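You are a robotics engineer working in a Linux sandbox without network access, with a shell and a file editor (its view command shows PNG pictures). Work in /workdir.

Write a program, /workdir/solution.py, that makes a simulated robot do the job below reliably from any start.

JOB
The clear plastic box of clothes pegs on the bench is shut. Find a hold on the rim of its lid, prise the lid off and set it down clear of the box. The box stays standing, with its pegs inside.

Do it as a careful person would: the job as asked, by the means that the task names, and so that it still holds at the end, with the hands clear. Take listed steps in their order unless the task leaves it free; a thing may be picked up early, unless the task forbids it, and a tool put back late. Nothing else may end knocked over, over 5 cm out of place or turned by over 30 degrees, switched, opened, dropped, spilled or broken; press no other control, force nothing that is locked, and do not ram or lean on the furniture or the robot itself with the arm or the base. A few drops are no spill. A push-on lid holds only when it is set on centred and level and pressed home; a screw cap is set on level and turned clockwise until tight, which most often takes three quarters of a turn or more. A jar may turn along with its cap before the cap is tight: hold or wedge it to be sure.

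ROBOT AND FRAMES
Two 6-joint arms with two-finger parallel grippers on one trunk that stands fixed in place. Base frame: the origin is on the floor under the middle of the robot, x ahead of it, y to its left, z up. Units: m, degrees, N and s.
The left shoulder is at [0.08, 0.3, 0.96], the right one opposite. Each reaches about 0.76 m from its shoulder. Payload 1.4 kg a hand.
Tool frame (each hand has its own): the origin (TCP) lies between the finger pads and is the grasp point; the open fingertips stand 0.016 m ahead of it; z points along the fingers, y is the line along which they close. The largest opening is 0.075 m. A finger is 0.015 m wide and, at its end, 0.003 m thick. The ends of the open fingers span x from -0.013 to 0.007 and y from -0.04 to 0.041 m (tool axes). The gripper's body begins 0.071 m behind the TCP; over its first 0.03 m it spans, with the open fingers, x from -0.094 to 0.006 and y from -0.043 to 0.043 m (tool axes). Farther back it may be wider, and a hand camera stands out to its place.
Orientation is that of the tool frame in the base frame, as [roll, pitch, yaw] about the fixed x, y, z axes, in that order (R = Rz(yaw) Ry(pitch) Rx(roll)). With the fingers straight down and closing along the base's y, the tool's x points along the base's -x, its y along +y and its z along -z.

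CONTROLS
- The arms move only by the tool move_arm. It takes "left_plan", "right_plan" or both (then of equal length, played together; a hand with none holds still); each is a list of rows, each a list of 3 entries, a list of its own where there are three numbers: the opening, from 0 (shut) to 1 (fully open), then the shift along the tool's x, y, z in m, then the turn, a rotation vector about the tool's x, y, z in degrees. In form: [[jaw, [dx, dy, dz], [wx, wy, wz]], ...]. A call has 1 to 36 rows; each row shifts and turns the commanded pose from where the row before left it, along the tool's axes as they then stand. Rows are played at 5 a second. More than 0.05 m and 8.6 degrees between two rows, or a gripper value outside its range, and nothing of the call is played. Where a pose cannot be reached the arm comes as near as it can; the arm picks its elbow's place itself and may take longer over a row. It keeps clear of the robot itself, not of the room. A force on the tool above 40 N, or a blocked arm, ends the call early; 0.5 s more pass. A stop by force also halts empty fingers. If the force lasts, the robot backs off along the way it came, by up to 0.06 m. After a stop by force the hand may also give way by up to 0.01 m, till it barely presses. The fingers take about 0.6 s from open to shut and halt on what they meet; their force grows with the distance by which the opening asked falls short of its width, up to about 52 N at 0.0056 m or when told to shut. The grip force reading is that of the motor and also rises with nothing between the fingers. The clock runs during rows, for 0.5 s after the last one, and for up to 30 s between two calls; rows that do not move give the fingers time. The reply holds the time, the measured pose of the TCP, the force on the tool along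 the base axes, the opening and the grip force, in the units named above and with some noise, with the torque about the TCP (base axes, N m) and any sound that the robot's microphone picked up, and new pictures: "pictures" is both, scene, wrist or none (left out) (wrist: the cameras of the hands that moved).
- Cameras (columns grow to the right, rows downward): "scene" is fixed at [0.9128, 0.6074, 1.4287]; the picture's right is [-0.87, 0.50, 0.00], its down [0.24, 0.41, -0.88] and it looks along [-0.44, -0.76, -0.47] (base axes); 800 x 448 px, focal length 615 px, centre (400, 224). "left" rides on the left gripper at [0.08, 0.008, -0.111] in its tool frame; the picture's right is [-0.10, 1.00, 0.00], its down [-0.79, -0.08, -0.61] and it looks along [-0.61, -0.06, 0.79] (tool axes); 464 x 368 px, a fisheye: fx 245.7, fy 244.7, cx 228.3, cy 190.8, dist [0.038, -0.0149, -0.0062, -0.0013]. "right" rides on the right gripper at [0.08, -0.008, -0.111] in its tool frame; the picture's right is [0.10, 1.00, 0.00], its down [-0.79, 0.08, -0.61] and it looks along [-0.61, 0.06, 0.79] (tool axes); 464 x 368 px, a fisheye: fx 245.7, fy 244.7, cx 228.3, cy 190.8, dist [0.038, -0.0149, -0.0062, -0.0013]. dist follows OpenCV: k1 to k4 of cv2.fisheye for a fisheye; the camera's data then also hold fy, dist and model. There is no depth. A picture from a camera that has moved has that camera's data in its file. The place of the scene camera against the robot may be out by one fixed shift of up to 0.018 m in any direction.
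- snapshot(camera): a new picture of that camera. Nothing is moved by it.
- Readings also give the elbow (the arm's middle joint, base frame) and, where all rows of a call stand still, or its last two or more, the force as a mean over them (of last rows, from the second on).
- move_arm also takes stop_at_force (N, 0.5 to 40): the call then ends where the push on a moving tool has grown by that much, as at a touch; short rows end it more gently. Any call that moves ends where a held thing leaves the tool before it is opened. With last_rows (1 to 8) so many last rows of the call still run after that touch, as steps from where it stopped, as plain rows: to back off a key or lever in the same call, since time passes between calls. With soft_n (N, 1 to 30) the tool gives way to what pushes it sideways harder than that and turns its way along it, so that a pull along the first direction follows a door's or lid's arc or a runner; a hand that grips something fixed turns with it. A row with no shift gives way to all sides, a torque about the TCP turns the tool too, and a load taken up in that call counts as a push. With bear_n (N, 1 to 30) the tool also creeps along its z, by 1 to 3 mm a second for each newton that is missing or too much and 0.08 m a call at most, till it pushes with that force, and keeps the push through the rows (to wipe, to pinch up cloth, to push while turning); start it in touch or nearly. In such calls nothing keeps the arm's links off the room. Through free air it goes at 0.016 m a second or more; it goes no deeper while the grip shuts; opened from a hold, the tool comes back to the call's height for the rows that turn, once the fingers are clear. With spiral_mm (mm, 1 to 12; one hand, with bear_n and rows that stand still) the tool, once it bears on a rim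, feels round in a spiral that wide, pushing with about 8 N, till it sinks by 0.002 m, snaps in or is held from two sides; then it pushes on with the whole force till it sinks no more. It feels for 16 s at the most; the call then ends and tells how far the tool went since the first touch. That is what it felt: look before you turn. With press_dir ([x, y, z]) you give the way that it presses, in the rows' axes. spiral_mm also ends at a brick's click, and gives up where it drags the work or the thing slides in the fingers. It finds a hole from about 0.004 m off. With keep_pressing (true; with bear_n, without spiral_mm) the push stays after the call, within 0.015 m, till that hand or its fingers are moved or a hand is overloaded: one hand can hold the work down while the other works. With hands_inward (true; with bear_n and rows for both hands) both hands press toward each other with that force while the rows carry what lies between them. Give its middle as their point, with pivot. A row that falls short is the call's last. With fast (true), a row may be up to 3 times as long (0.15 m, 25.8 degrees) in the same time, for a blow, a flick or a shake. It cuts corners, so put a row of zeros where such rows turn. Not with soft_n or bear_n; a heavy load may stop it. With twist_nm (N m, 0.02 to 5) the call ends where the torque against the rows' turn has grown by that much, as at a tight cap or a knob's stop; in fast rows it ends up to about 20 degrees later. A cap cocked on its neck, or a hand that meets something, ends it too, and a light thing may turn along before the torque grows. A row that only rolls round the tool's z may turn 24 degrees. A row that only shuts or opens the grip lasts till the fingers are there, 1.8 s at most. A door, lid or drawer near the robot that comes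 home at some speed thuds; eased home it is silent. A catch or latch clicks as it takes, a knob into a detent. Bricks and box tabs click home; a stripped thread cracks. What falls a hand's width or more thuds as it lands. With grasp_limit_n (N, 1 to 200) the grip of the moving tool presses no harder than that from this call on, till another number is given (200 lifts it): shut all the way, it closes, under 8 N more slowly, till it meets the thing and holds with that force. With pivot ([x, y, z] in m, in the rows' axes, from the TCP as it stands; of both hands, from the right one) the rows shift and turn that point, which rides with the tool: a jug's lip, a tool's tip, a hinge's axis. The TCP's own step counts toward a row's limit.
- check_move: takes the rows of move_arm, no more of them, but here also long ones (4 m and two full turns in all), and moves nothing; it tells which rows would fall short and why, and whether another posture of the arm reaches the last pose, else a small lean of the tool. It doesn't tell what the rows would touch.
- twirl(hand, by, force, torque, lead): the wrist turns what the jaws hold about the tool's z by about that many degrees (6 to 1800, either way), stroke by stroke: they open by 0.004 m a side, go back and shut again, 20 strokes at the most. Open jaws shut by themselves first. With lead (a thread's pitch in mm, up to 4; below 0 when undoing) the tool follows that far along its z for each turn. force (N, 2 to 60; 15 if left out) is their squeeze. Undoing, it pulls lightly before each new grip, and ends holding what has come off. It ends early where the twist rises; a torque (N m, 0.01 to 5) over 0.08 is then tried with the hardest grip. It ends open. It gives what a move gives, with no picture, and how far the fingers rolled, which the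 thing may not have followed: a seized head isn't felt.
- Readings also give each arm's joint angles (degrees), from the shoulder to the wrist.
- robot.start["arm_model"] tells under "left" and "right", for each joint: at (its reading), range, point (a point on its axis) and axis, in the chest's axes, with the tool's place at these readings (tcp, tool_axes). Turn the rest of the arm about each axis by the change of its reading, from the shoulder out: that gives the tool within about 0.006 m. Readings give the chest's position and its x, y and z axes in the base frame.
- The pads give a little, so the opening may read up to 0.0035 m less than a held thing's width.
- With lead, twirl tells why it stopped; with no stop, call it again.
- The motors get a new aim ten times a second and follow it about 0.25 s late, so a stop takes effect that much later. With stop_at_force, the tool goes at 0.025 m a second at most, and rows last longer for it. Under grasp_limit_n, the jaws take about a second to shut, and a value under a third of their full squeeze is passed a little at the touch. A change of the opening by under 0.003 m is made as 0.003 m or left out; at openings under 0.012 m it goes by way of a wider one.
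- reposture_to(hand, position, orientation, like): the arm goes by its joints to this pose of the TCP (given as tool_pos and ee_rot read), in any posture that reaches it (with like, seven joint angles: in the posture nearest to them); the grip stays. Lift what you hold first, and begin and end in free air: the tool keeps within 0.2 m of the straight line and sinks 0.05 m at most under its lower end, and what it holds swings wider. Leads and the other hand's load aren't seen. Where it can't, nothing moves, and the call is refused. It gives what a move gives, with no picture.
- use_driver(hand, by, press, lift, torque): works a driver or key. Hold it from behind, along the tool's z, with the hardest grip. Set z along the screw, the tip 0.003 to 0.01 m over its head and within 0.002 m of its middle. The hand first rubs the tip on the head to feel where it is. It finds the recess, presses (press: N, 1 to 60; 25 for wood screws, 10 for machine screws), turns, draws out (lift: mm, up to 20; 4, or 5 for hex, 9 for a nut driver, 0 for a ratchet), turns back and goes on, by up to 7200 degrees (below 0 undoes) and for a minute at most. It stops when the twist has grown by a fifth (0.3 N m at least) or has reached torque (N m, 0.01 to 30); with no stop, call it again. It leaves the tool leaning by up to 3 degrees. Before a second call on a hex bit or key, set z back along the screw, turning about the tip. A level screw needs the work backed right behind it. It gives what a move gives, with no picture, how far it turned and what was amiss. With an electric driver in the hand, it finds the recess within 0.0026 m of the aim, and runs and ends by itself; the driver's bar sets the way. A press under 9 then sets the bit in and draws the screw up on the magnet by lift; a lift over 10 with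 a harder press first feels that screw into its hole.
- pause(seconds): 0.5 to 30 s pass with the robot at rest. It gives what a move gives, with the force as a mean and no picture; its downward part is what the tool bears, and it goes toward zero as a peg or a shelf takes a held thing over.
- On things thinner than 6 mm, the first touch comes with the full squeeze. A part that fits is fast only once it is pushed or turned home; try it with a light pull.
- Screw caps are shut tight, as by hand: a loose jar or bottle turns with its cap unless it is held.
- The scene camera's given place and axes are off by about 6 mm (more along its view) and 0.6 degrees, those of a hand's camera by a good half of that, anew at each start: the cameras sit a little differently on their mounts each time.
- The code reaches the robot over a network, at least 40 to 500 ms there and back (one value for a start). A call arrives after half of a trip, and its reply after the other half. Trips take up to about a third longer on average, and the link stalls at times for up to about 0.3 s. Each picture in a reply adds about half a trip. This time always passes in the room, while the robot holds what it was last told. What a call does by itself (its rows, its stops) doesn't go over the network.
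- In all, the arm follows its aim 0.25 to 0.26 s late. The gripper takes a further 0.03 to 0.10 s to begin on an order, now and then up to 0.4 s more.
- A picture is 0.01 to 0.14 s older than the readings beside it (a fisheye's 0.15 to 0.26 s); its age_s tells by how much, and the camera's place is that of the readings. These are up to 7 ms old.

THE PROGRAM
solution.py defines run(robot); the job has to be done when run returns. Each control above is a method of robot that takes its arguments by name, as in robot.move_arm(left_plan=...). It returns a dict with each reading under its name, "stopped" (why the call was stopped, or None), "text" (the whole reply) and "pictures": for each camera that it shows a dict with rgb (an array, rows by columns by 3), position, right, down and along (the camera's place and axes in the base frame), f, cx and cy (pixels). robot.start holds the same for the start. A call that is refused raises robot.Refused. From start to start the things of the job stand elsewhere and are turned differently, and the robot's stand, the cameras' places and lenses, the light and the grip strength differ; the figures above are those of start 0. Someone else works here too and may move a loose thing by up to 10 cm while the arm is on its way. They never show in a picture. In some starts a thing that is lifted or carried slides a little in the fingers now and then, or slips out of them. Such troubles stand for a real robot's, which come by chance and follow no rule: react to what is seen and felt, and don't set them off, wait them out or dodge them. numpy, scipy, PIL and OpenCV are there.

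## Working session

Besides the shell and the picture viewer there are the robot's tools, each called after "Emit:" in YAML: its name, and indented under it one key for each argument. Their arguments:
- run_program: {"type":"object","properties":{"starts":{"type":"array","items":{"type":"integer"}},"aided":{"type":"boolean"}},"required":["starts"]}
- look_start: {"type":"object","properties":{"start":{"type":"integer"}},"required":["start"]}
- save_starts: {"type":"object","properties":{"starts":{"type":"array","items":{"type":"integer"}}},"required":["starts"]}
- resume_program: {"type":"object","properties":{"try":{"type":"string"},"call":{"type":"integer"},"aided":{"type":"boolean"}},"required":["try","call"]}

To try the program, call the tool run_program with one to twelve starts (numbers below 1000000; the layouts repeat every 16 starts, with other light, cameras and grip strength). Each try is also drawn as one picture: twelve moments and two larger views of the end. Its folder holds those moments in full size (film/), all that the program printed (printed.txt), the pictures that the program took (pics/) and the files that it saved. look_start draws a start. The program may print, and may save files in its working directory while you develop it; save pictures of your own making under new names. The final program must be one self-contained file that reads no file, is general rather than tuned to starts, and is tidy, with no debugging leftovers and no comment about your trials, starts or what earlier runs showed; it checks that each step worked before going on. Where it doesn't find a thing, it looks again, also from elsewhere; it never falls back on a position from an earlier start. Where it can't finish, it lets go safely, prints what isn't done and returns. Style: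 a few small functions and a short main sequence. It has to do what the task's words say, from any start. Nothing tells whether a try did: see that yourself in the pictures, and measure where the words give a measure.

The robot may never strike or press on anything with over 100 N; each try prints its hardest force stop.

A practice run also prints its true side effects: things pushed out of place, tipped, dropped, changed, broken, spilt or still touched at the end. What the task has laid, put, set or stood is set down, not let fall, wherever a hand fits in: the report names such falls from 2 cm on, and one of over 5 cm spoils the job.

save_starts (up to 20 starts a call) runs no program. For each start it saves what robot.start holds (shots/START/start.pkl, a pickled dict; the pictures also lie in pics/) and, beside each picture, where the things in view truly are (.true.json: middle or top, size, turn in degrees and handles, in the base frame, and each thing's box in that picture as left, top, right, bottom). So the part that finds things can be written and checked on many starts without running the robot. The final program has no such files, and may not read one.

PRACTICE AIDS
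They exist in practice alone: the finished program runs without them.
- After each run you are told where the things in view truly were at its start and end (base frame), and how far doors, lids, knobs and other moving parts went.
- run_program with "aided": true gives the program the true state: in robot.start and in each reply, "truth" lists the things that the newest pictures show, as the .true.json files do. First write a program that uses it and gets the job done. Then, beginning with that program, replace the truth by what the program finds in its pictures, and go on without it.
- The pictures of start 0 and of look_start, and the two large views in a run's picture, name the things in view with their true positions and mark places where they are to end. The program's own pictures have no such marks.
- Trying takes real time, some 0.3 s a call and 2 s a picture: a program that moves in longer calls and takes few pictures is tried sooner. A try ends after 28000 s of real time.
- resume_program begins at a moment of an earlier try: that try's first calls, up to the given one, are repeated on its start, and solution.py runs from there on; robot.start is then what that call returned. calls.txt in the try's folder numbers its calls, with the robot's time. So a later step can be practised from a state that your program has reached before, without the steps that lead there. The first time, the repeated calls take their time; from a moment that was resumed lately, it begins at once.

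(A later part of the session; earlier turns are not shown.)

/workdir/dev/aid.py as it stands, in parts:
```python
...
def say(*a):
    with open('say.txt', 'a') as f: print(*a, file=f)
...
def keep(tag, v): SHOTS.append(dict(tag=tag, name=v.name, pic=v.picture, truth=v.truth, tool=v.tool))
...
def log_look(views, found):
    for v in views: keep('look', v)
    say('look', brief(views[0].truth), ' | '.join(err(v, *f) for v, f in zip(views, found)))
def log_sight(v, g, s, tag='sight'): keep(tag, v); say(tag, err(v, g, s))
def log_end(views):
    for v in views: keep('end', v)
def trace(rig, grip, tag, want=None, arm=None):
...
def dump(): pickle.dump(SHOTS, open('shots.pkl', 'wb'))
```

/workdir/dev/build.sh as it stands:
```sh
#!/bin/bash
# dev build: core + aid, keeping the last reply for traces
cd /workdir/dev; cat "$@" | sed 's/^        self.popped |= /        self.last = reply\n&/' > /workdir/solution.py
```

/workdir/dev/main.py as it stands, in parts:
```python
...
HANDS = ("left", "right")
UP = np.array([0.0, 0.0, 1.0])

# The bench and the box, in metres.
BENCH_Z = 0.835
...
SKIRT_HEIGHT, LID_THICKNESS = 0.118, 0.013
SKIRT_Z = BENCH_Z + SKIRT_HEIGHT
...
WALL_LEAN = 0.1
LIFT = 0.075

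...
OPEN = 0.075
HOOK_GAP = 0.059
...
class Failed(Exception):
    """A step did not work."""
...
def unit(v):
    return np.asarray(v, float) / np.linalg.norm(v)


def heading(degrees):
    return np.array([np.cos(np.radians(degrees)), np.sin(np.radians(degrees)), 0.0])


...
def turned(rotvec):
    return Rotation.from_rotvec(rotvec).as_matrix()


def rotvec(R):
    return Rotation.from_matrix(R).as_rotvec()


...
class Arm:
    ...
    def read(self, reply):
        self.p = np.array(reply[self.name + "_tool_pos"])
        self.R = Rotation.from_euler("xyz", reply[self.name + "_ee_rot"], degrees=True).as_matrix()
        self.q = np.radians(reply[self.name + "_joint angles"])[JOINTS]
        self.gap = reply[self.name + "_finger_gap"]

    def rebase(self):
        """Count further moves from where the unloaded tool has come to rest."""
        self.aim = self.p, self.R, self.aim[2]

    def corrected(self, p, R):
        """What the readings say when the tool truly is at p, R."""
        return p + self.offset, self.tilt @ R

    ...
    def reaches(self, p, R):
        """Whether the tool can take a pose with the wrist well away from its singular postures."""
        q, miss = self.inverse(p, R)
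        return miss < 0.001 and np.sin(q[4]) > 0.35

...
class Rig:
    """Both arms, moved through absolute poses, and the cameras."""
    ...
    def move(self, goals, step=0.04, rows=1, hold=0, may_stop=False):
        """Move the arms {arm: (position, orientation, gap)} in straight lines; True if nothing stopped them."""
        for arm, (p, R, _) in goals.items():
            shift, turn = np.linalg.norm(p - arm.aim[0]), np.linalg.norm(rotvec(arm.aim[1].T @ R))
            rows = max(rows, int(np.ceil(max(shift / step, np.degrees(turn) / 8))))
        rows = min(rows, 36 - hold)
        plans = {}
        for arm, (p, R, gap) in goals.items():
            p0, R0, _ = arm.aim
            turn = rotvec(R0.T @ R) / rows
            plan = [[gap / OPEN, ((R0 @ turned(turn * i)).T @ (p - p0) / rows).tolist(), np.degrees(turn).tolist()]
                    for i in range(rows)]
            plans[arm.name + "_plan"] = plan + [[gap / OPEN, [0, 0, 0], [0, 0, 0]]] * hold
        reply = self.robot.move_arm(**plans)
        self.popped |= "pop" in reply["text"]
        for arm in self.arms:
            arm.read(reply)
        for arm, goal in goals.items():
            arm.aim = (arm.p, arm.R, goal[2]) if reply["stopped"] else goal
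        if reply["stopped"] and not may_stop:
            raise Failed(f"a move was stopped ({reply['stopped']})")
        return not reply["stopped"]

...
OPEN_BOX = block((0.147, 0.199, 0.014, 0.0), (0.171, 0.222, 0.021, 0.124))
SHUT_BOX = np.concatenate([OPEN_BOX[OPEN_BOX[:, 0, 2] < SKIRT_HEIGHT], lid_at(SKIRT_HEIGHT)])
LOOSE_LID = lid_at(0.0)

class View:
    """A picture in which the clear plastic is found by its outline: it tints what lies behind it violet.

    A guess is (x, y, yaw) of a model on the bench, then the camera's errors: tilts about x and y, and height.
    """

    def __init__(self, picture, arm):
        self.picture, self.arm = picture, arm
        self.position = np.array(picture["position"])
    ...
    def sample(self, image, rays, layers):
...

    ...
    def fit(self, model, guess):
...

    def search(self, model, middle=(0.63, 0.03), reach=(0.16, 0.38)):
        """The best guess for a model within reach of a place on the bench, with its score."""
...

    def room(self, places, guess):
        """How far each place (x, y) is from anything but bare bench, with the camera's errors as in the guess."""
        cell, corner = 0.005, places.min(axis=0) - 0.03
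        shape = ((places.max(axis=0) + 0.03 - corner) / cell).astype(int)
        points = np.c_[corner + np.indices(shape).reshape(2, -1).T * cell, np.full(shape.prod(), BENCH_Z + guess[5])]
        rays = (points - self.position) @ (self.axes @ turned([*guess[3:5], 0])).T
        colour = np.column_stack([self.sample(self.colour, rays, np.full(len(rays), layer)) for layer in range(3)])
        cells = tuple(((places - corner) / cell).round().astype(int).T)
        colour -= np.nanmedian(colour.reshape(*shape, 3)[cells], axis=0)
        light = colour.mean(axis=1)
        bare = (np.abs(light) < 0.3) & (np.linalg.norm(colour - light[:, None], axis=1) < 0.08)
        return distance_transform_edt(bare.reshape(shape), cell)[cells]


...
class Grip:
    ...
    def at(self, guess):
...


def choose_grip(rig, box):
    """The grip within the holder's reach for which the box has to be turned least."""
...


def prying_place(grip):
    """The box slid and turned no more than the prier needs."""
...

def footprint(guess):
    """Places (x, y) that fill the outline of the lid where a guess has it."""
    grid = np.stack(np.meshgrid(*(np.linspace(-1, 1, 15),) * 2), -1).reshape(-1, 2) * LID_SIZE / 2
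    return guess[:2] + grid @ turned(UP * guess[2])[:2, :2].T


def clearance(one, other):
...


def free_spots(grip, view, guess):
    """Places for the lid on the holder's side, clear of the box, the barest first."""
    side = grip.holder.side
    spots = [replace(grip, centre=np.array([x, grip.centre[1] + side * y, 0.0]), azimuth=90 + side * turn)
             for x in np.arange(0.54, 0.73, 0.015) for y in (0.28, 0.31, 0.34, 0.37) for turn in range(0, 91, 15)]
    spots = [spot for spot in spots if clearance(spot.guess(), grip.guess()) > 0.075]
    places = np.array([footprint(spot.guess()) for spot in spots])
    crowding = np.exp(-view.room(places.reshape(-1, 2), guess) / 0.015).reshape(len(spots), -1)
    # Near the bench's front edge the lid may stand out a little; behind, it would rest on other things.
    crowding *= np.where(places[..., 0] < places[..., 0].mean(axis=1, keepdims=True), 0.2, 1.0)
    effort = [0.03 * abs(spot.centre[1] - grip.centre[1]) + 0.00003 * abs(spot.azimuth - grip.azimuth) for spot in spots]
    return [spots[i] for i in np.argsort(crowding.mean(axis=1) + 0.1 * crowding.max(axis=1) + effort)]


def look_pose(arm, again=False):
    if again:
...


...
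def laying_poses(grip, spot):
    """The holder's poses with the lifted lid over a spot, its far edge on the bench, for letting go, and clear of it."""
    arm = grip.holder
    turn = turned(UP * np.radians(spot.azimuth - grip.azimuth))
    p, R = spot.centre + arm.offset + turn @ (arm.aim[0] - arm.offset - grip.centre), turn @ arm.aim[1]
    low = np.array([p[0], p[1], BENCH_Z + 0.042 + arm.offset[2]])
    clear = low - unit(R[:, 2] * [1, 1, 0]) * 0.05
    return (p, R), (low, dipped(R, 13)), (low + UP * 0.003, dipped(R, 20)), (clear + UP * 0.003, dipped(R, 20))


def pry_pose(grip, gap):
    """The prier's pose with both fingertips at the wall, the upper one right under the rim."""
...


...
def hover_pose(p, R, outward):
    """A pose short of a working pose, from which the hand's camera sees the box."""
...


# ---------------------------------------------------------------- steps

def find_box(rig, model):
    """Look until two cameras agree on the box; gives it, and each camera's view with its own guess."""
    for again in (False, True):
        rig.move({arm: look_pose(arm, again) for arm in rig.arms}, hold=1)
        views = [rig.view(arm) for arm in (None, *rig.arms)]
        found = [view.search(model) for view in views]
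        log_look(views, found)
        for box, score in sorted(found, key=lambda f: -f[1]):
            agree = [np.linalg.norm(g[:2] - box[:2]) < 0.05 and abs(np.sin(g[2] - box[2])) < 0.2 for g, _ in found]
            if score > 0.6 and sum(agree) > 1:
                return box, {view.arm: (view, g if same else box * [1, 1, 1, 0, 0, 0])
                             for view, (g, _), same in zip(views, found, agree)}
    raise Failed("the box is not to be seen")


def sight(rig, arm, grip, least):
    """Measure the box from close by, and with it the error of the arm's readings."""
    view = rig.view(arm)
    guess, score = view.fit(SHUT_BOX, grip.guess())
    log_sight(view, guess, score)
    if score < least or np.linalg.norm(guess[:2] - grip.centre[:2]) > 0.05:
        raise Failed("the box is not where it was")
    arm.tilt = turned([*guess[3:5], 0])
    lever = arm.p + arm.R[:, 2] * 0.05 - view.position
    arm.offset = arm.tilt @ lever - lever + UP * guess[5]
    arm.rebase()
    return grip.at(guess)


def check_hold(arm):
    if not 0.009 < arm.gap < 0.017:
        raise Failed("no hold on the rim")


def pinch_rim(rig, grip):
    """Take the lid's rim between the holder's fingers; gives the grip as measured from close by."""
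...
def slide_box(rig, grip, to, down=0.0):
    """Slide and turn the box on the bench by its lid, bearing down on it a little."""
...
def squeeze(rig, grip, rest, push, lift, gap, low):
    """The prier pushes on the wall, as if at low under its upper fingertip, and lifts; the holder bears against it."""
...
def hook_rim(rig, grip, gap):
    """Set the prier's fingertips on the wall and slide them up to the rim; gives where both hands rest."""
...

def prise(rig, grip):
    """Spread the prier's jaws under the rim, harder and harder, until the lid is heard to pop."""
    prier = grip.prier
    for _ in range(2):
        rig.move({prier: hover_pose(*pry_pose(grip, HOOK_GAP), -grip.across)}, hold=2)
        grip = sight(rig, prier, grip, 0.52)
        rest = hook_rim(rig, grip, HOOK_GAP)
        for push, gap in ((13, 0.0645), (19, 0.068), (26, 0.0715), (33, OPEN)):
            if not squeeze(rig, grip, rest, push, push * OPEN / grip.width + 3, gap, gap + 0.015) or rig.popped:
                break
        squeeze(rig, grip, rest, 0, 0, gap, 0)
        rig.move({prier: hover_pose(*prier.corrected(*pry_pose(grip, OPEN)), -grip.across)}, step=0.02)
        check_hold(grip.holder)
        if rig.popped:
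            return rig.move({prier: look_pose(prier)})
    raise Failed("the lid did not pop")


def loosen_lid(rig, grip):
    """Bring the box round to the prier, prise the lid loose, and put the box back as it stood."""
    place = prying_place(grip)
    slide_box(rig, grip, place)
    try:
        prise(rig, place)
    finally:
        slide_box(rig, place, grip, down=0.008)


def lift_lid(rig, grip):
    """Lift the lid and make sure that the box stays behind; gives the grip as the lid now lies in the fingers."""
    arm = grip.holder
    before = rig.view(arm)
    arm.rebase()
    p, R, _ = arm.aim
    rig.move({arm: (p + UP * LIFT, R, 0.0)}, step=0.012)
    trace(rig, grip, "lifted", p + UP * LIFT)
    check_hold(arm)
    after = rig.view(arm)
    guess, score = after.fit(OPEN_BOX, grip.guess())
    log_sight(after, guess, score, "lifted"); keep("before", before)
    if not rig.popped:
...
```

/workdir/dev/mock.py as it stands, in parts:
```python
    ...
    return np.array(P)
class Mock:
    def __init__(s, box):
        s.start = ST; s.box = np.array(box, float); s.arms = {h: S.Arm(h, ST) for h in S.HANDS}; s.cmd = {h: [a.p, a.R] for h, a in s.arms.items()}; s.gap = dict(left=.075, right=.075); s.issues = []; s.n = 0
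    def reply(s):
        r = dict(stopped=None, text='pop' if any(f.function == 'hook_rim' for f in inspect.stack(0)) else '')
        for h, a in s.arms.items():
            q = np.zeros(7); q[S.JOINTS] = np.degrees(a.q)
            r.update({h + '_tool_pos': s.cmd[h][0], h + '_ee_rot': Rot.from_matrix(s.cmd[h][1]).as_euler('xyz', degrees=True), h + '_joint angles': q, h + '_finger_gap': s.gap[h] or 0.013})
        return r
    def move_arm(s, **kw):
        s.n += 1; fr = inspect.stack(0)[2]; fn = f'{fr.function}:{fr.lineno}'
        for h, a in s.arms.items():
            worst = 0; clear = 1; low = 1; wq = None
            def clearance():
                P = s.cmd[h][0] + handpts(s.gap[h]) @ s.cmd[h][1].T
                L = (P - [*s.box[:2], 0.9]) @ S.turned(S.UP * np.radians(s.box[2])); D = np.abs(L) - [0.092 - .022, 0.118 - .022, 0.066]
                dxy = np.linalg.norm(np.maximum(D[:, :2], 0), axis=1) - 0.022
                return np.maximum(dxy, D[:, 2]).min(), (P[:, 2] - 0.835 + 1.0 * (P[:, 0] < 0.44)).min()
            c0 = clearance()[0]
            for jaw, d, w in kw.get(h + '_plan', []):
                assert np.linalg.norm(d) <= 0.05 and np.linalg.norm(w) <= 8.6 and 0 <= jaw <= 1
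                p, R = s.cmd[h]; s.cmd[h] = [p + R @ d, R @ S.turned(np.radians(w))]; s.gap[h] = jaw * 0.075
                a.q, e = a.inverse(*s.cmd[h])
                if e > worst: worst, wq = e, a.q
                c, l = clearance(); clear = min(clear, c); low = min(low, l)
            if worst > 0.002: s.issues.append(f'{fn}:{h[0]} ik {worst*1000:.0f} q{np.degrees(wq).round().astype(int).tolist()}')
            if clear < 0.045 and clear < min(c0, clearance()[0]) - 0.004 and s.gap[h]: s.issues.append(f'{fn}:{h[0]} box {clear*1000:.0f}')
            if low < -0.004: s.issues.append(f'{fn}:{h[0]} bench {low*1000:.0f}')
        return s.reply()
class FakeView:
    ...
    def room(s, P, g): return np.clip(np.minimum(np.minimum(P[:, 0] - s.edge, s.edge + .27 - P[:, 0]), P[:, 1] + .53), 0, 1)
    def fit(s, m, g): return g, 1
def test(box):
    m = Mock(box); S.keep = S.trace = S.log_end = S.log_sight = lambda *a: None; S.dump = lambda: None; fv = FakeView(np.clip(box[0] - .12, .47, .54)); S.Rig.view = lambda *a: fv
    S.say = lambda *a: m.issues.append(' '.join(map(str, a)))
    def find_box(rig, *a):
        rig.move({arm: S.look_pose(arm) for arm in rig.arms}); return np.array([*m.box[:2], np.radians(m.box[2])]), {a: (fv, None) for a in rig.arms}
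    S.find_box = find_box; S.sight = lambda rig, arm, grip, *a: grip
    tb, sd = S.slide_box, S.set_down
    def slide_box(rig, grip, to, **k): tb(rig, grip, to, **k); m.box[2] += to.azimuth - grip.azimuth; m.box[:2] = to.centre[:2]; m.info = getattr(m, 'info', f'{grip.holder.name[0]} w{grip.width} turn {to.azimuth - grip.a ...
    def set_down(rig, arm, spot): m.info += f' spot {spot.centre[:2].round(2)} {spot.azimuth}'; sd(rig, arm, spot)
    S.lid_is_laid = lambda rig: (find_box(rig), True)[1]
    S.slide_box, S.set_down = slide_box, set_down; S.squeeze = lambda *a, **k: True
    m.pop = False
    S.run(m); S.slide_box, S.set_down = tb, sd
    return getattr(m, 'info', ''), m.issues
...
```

View /tmp/m.png

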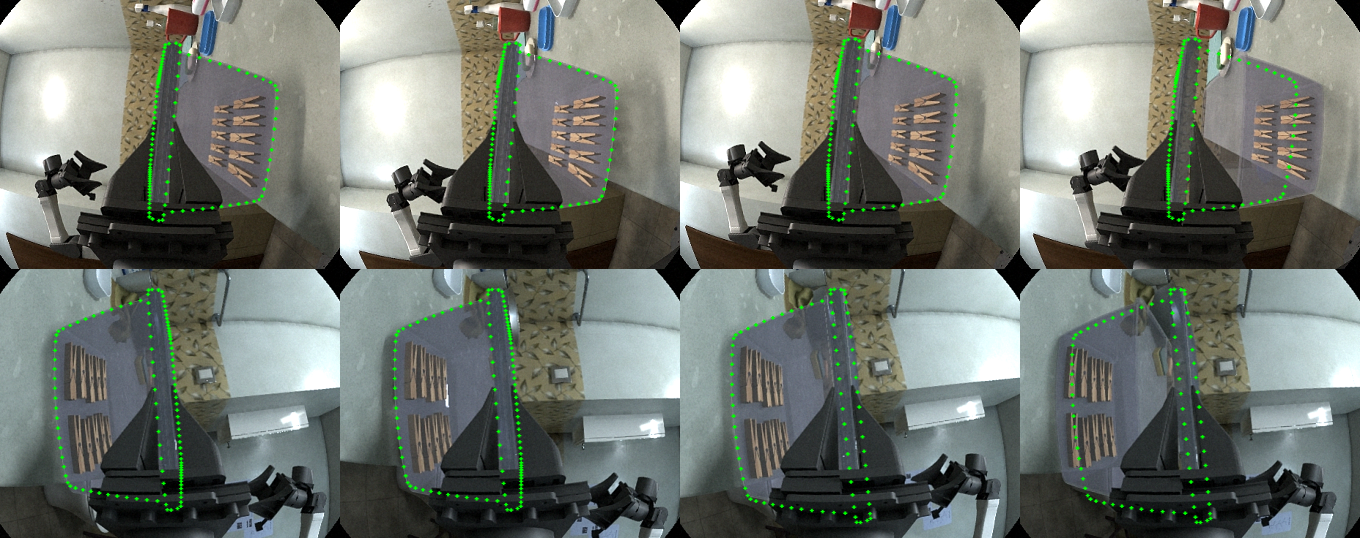

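```bash
cd /workdir; python3 - <<'E'
s=open('dev/main.py').read()
s=s.replace("LIFT = 0.075","LIFT = 0.085")
s=s.replace('''            p0, R0, _ = arm.aim
            turn = rotvec(R0.T @ R) / rows
            plan = [[gap / OPEN, ((R0 @ turned(turn * i)).T @ (p - p0) / rows).tolist(), np.degrees(turn).tolist()]
                    for i in range(rows)]
            plans[arm.name + "_plan"] = plan + [[gap / OPEN, [0, 0, 0], [0, 0, 0]]] * hold''','''            p0, R0, _ = arm.aim
            jaw, turn = min(gap / OPEN, 1.0), rotvec(R0.T @ R) / rows
            plan = [[jaw, ((R0 @ turned(turn * i)).T @ (p - p0) / rows).tolist(), np.degrees(turn).tolist()]
                    for i in range(rows)]
            plans[arm.name + "_plan"] = plan + [[jaw, [0, 0, 0], [0, 0, 0]]] * hold''')
s=s.replace('''    def corrected(self, p, R):''','''    def holds_rim(self):
        return abs(self.gap - LID_THICKNESS) < 0.004

    def corrected(self, p, R):''')
s=s.replace('''def heading(degrees):''','''def level(v):
    return unit(v * [1, 1, 0])


def heading(degrees):''').replace("unit(R[:, 2] * [1, 1, 0])","level(R[:, 2])")
a=s.index("# ---------------------------------------------------------------- steps")
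b=s.index("def sight(")
s=s[:a]+'''# ---------------------------------------------------------------- steps

def looks(rig):
    """Views of the bench from all three cameras; then the same with the hands elsewhere."""
    for again in (False, True):
        for arm in rig.arms:
            arm.rebase()
        rig.move({arm: look_pose(arm, again) for arm in rig.arms}, hold=1, may_stop=True)
        yield [rig.view(arm) for arm in (None, *rig.arms)]


def find_box(rig):
    """Look until two cameras agree on the box; gives it, and each camera's view with its own guess."""
    for views in looks(rig):
        found = [view.search(SHUT_BOX) for view in views]
        log_look(views, found)
        for box, score in sorted(found, key=lambda f: -f[1]):
            agree = [np.linalg.norm(g[:2] - box[:2]) < 0.05 and abs(np.sin(g[2] - box[2])) < 0.2 for g, _ in found]
            if score > 0.6 and sum(agree) > 1:
                return box, {view.arm: (view, guess if same else box * [1, 1, 1, 0, 0, 0])
                             for view, (guess, _), same in zip(views, found, agree)}
    raise Failed("the shut box is not to be seen")


'''+s[b:]
s=s.replace('''    if not 0.009 < arm.gap < 0.017:
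''','''    if not arm.holds_rim():
''')
a=s.index("def prise(rig, grip):")
s=s[:a]+'''def prise(rig, grip):
    """Spread the prier's jaws under the rim, harder and harder, until the lid is heard to pop."""
    prier = grip.prier
    rig.move({prier: hover_pose(*pry_pose(grip, HOOK_GAP), -grip.across)}, hold=2)
    for _ in range(2):
        grip = sight(rig, prier, grip, 0.52)
        rest = hook_rim(rig, grip, HOOK_GAP)
        for push, gap in ((13, 0.0645), (19, 0.068), (26, 0.0715), (33, OPEN)):
            if not squeeze(rig, grip, rest, push, push * OPEN / grip.width + 3, gap, gap + 0.015) or rig.popped:
                break
        squeeze(rig, grip, rest, 0, 0, gap, 0)
        rig.move({prier: hover_pose(*prier.corrected(*pry_pose(grip, OPEN)), -grip.across)}, step=0.02, hold=1)
        check_hold(grip.holder)
        if rig.popped:
            break


def back_off(rig, arm):
    """Open a hand and take it back and up, out of the way."""
    arm.rebase()
    p, R, _ = arm.aim
    if p[2] < SKIRT_Z + 0.035:
        back = p - level(R[:, 2]) * 0.06 + UP * 0.025
        for to in (p, back, np.array([back[0], back[1], SKIRT_Z + 0.08])):
            rig.move({arm: (to, R, max(arm.gap, 0.045))}, step=0.015, rows=3, may_stop=True)
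    rig.move({arm: look_pose(arm)}, may_stop=True)


def loosen_lid(rig, grip):
    """Bring the box round to the prier, prise the lid loose, and put the box back as it stood."""
    place = prying_place(grip)
    slide_box(rig, grip, place)
    try:
        prise(rig, place)
    finally:
        back_off(rig, grip.prier)
        if grip.holder.holds_rim():
            slide_box(rig, place, grip, down=0.008)


def lift_lid(rig, grip):
    """Lift the lid and see that the box stays behind; gives the grip as the lid now lies in the fingers."""
    arm = grip.holder
    p, R, _ = arm.aim
    before = rig.view(arm)
    guess, score = before.fit(SHUT_BOX, grip.guess())
    log_sight(before, guess, score, "before")
    rig.move({arm: (p + UP * LIFT, R, 0.0)}, step=0.012)
    trace(rig, grip, "lifted", p + UP * LIFT)
    check_hold(arm)
    rig.popped = before.likeness(rig.view(arm), guess) < 0.7
    if not rig.popped:
        raise Failed("the lid is still fast on the box")
    return grip.at(guess)


def set_down(rig, grip, spots):
    """Lay the lid on the first of the spots that is within reach."""
    arm = grip.holder
    plans = (laying_poses(grip, spot) for spot in spots)
    plan = next((plan for plan in plans if all(arm.reaches(*pose) for pose in plan)), None)
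    if not plan:
        raise Failed("no room for the lid within reach")
    over, low, tipped, clear = plan
    rig.move({arm: (*over, 0.0)}, step=0.025)
    check_hold(arm)
    rig.move({arm: (*low, 0.0)}, step=0.015, hold=1, may_stop=True)
    trace(rig, grip, "low", low[0])
    check_hold(arm)
    rig.move({arm: (*tipped, OPEN)}, rows=5, may_stop=True)
    rig.move({arm: (*clear, OPEN)}, step=0.008, may_stop=True)


def carry_lid_off(rig, grip, bench):
    """Take the lid from the box to a free spot; if that fails, put it back on the box."""
    arm = grip.holder
    arm.rebase()
    p, R, _ = arm.aim
    try:
        grip = lift_lid(rig, grip)
        set_down(rig, grip, free_spots(grip, *bench))
    except Failed:
        if arm.holds_rim():
            for height in (LIFT, 0):
                rig.move({arm: (p + UP * height, R, 0.0)}, step=0.012, may_stop=True)
        raise


def lid_is_laid(rig):
    """Whether the open box is seen standing on the bench, and the lid lying there clear of it."""
    for views in looks(rig):
        log_end(views)
        box, box_score = max((view.search(OPEN_BOX) for view in views), key=lambda f: f[1])
        for view in views[1:]:
            lid, lid_score = view.search(LOOSE_LID, (0.63, box[1] + 0.31 * view.arm.side), (0.12, 0.14))
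            say("lid", view.arm.name, round(box_score, 2), round(lid_score, 2), np.round(lid[:2] * 1000), round(clearance(lid, box), 3))
            if box_score > 0.6 and lid_score > 0.7 and clearance(lid, box) > 0.02:
                return True
    return False


def run(robot):
    rig = Rig(robot)
    for _ in range(ATTEMPTS):
        try:
            box, views = find_box(rig)
            grip = pinch_rim(rig, choose_grip(rig, box))
            if not rig.popped:
                loosen_lid(rig, grip)
            carry_lid_off(rig, grip, views[grip.holder])
            break
        except (Failed, robot.Refused) as why:
            print(f"Letting go: {why}.")
            say("FAILED", why)
            for arm in rig.arms:
                back_off(rig, arm)
            if rig.popped and lid_is_laid(rig):
                break
    if lid_is_laid(rig):
        print("Done: the lid lies on the bench, clear of the box.")
    else:
        print("Not done:", "the lid is not seen lying clear of the box." if rig.popped else "the lid is still on the box.")
    dump()
'''
s=s.replace('''    def room(self, places, guess):''','''    def likeness(self, other, guess):
        """How alike (up to 1) another view is at the pixels where this one shows the box's floor with the pegs."""
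        foot, R = self.place(guess[None])
        floor = 0.75 * footprint(np.zeros(3)) @ R[0, :, :2].T + foot
        tints = np.array([view.sample(view.cues, (floor - self.position) @ self.axes.T, [0] * len(floor)) for view in (self, other)])
        return np.corrcoef(tints[:, np.isfinite(tints).all(axis=0)])[0, 1]

    def room(self, places, guess):''')
# footprint and clearance belong with the models
a=s.index("def footprint(guess):"); b=s.index("def free_spots(")
fp=s[a:b]; s=s[:a]+s[b:]
s=s.replace("class View:",fp+"class View:")
s=s.replace('''UP = np.array([0.0, 0.0, 1.0])
''','''UP = np.array([0.0, 0.0, 1.0])
ATTEMPTS = 4
''')
open('dev/main.py','w').write(s)
m=open('dev/mock.py').read()
m=m.replace("    def fit(s, m, g): return g, 1","    def fit(s, m, g): return g, 1\n    def likeness(s, *a): return 0")
m=m.replace("    def set_down(rig, arm, spot): m.info += f' spot {spot.centre[:2].round(2)} {spot.azimuth}'; sd(rig, arm, spot)","    def set_down(*a): sd(*a)")
m=m.replace("class Mock:","class Mock:\n    Refused = KeyError").replace("m.pop = False","S.print = lambda *a: None")
open('dev/mock.py','w').write(m)
a=open('dev/aid.py').read()
a+='''_like = View.likeness
def _like2(self, other, g):
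    r = _like(self, other, g); keep('lifted', other); say('likeness', round(r, 2)); return r
View.likeness = _like2
'''
open('dev/aid.py','w').write(a)
E
dev/build.sh main.py aid.py; python3 dev/mock.py | grep -v "\[\])"; python3 dev/mock.py 1 | grep -v "\[\])" | cut -c1-250
```

```text
14 [0.605, -0.108] -38.0 ('r w0.236 turn 20 [0. 1.]', ['back_off:584:l ik 2 q[-9, 35, 42, 88, 47, -12]'])
0.55 0.2 1 ('l w0.236 turn 0 [  0. -29.]', ['back_off:584:r ik 11 q[-4, 40, 37, 88, 44, -7]'])
0.55 0.2 25 ('l w0.236 turn -21 [  0. -29.]', ['pinch_rim:502:l ik 15 q[3, 15, 169, -88, 83, -92]', 'pinch_rim:505:l ik 11 q[4, 16, 167, -88, 84, -92]', 'back_off:584:r ik 9 q[-4, 37, 39, 88, 46, -9]', 'slide_box:520:l ik 13 q[7, 19, 164, -88, 87, -9
0.55 0.2 44 ('l w0.236 turn -40 [  0. -29.]', ['back_off:584:r ik 9 q[-4, 37, 39, 88, 46, -9]', 'slide_box:520:l ik 11 q[9, 19, 164, -88, 88, -92]', 'slide_box:520:l ik 11 q[14, 19, 164, -88, 97, -92]'])
```

```bash
cd /workdir; cat > dev/sum.sh <<'E'
#!/bin/bash
# one line per try of a run number
cd /workdir; for d in $(ls -d runs/$1_*); do f=$d/say.txt; echo "${d#runs/} looks:$(grep -c '^look' $f) $(grep '^sight' $f | awk '{printf "%s ",$3}')pry:$(grep -c '^N13' $f) $(grep -m1 POP $f | cut -d' ' -f1) $(grep -m1 '^slid' $f | cut -d' ' -f2-6) like:$(grep '^likeness' $f | cut -d' ' -f2 | xargs) $(grep '^low' $f | cut -d' ' -f2-3) $(grep '^lid' $f | tail -1) $(grep FAILED $f | xargs)" | sed 's/  */ /g'; done
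E
chmod +x dev/sum.sh
```

```text
(no output)
```

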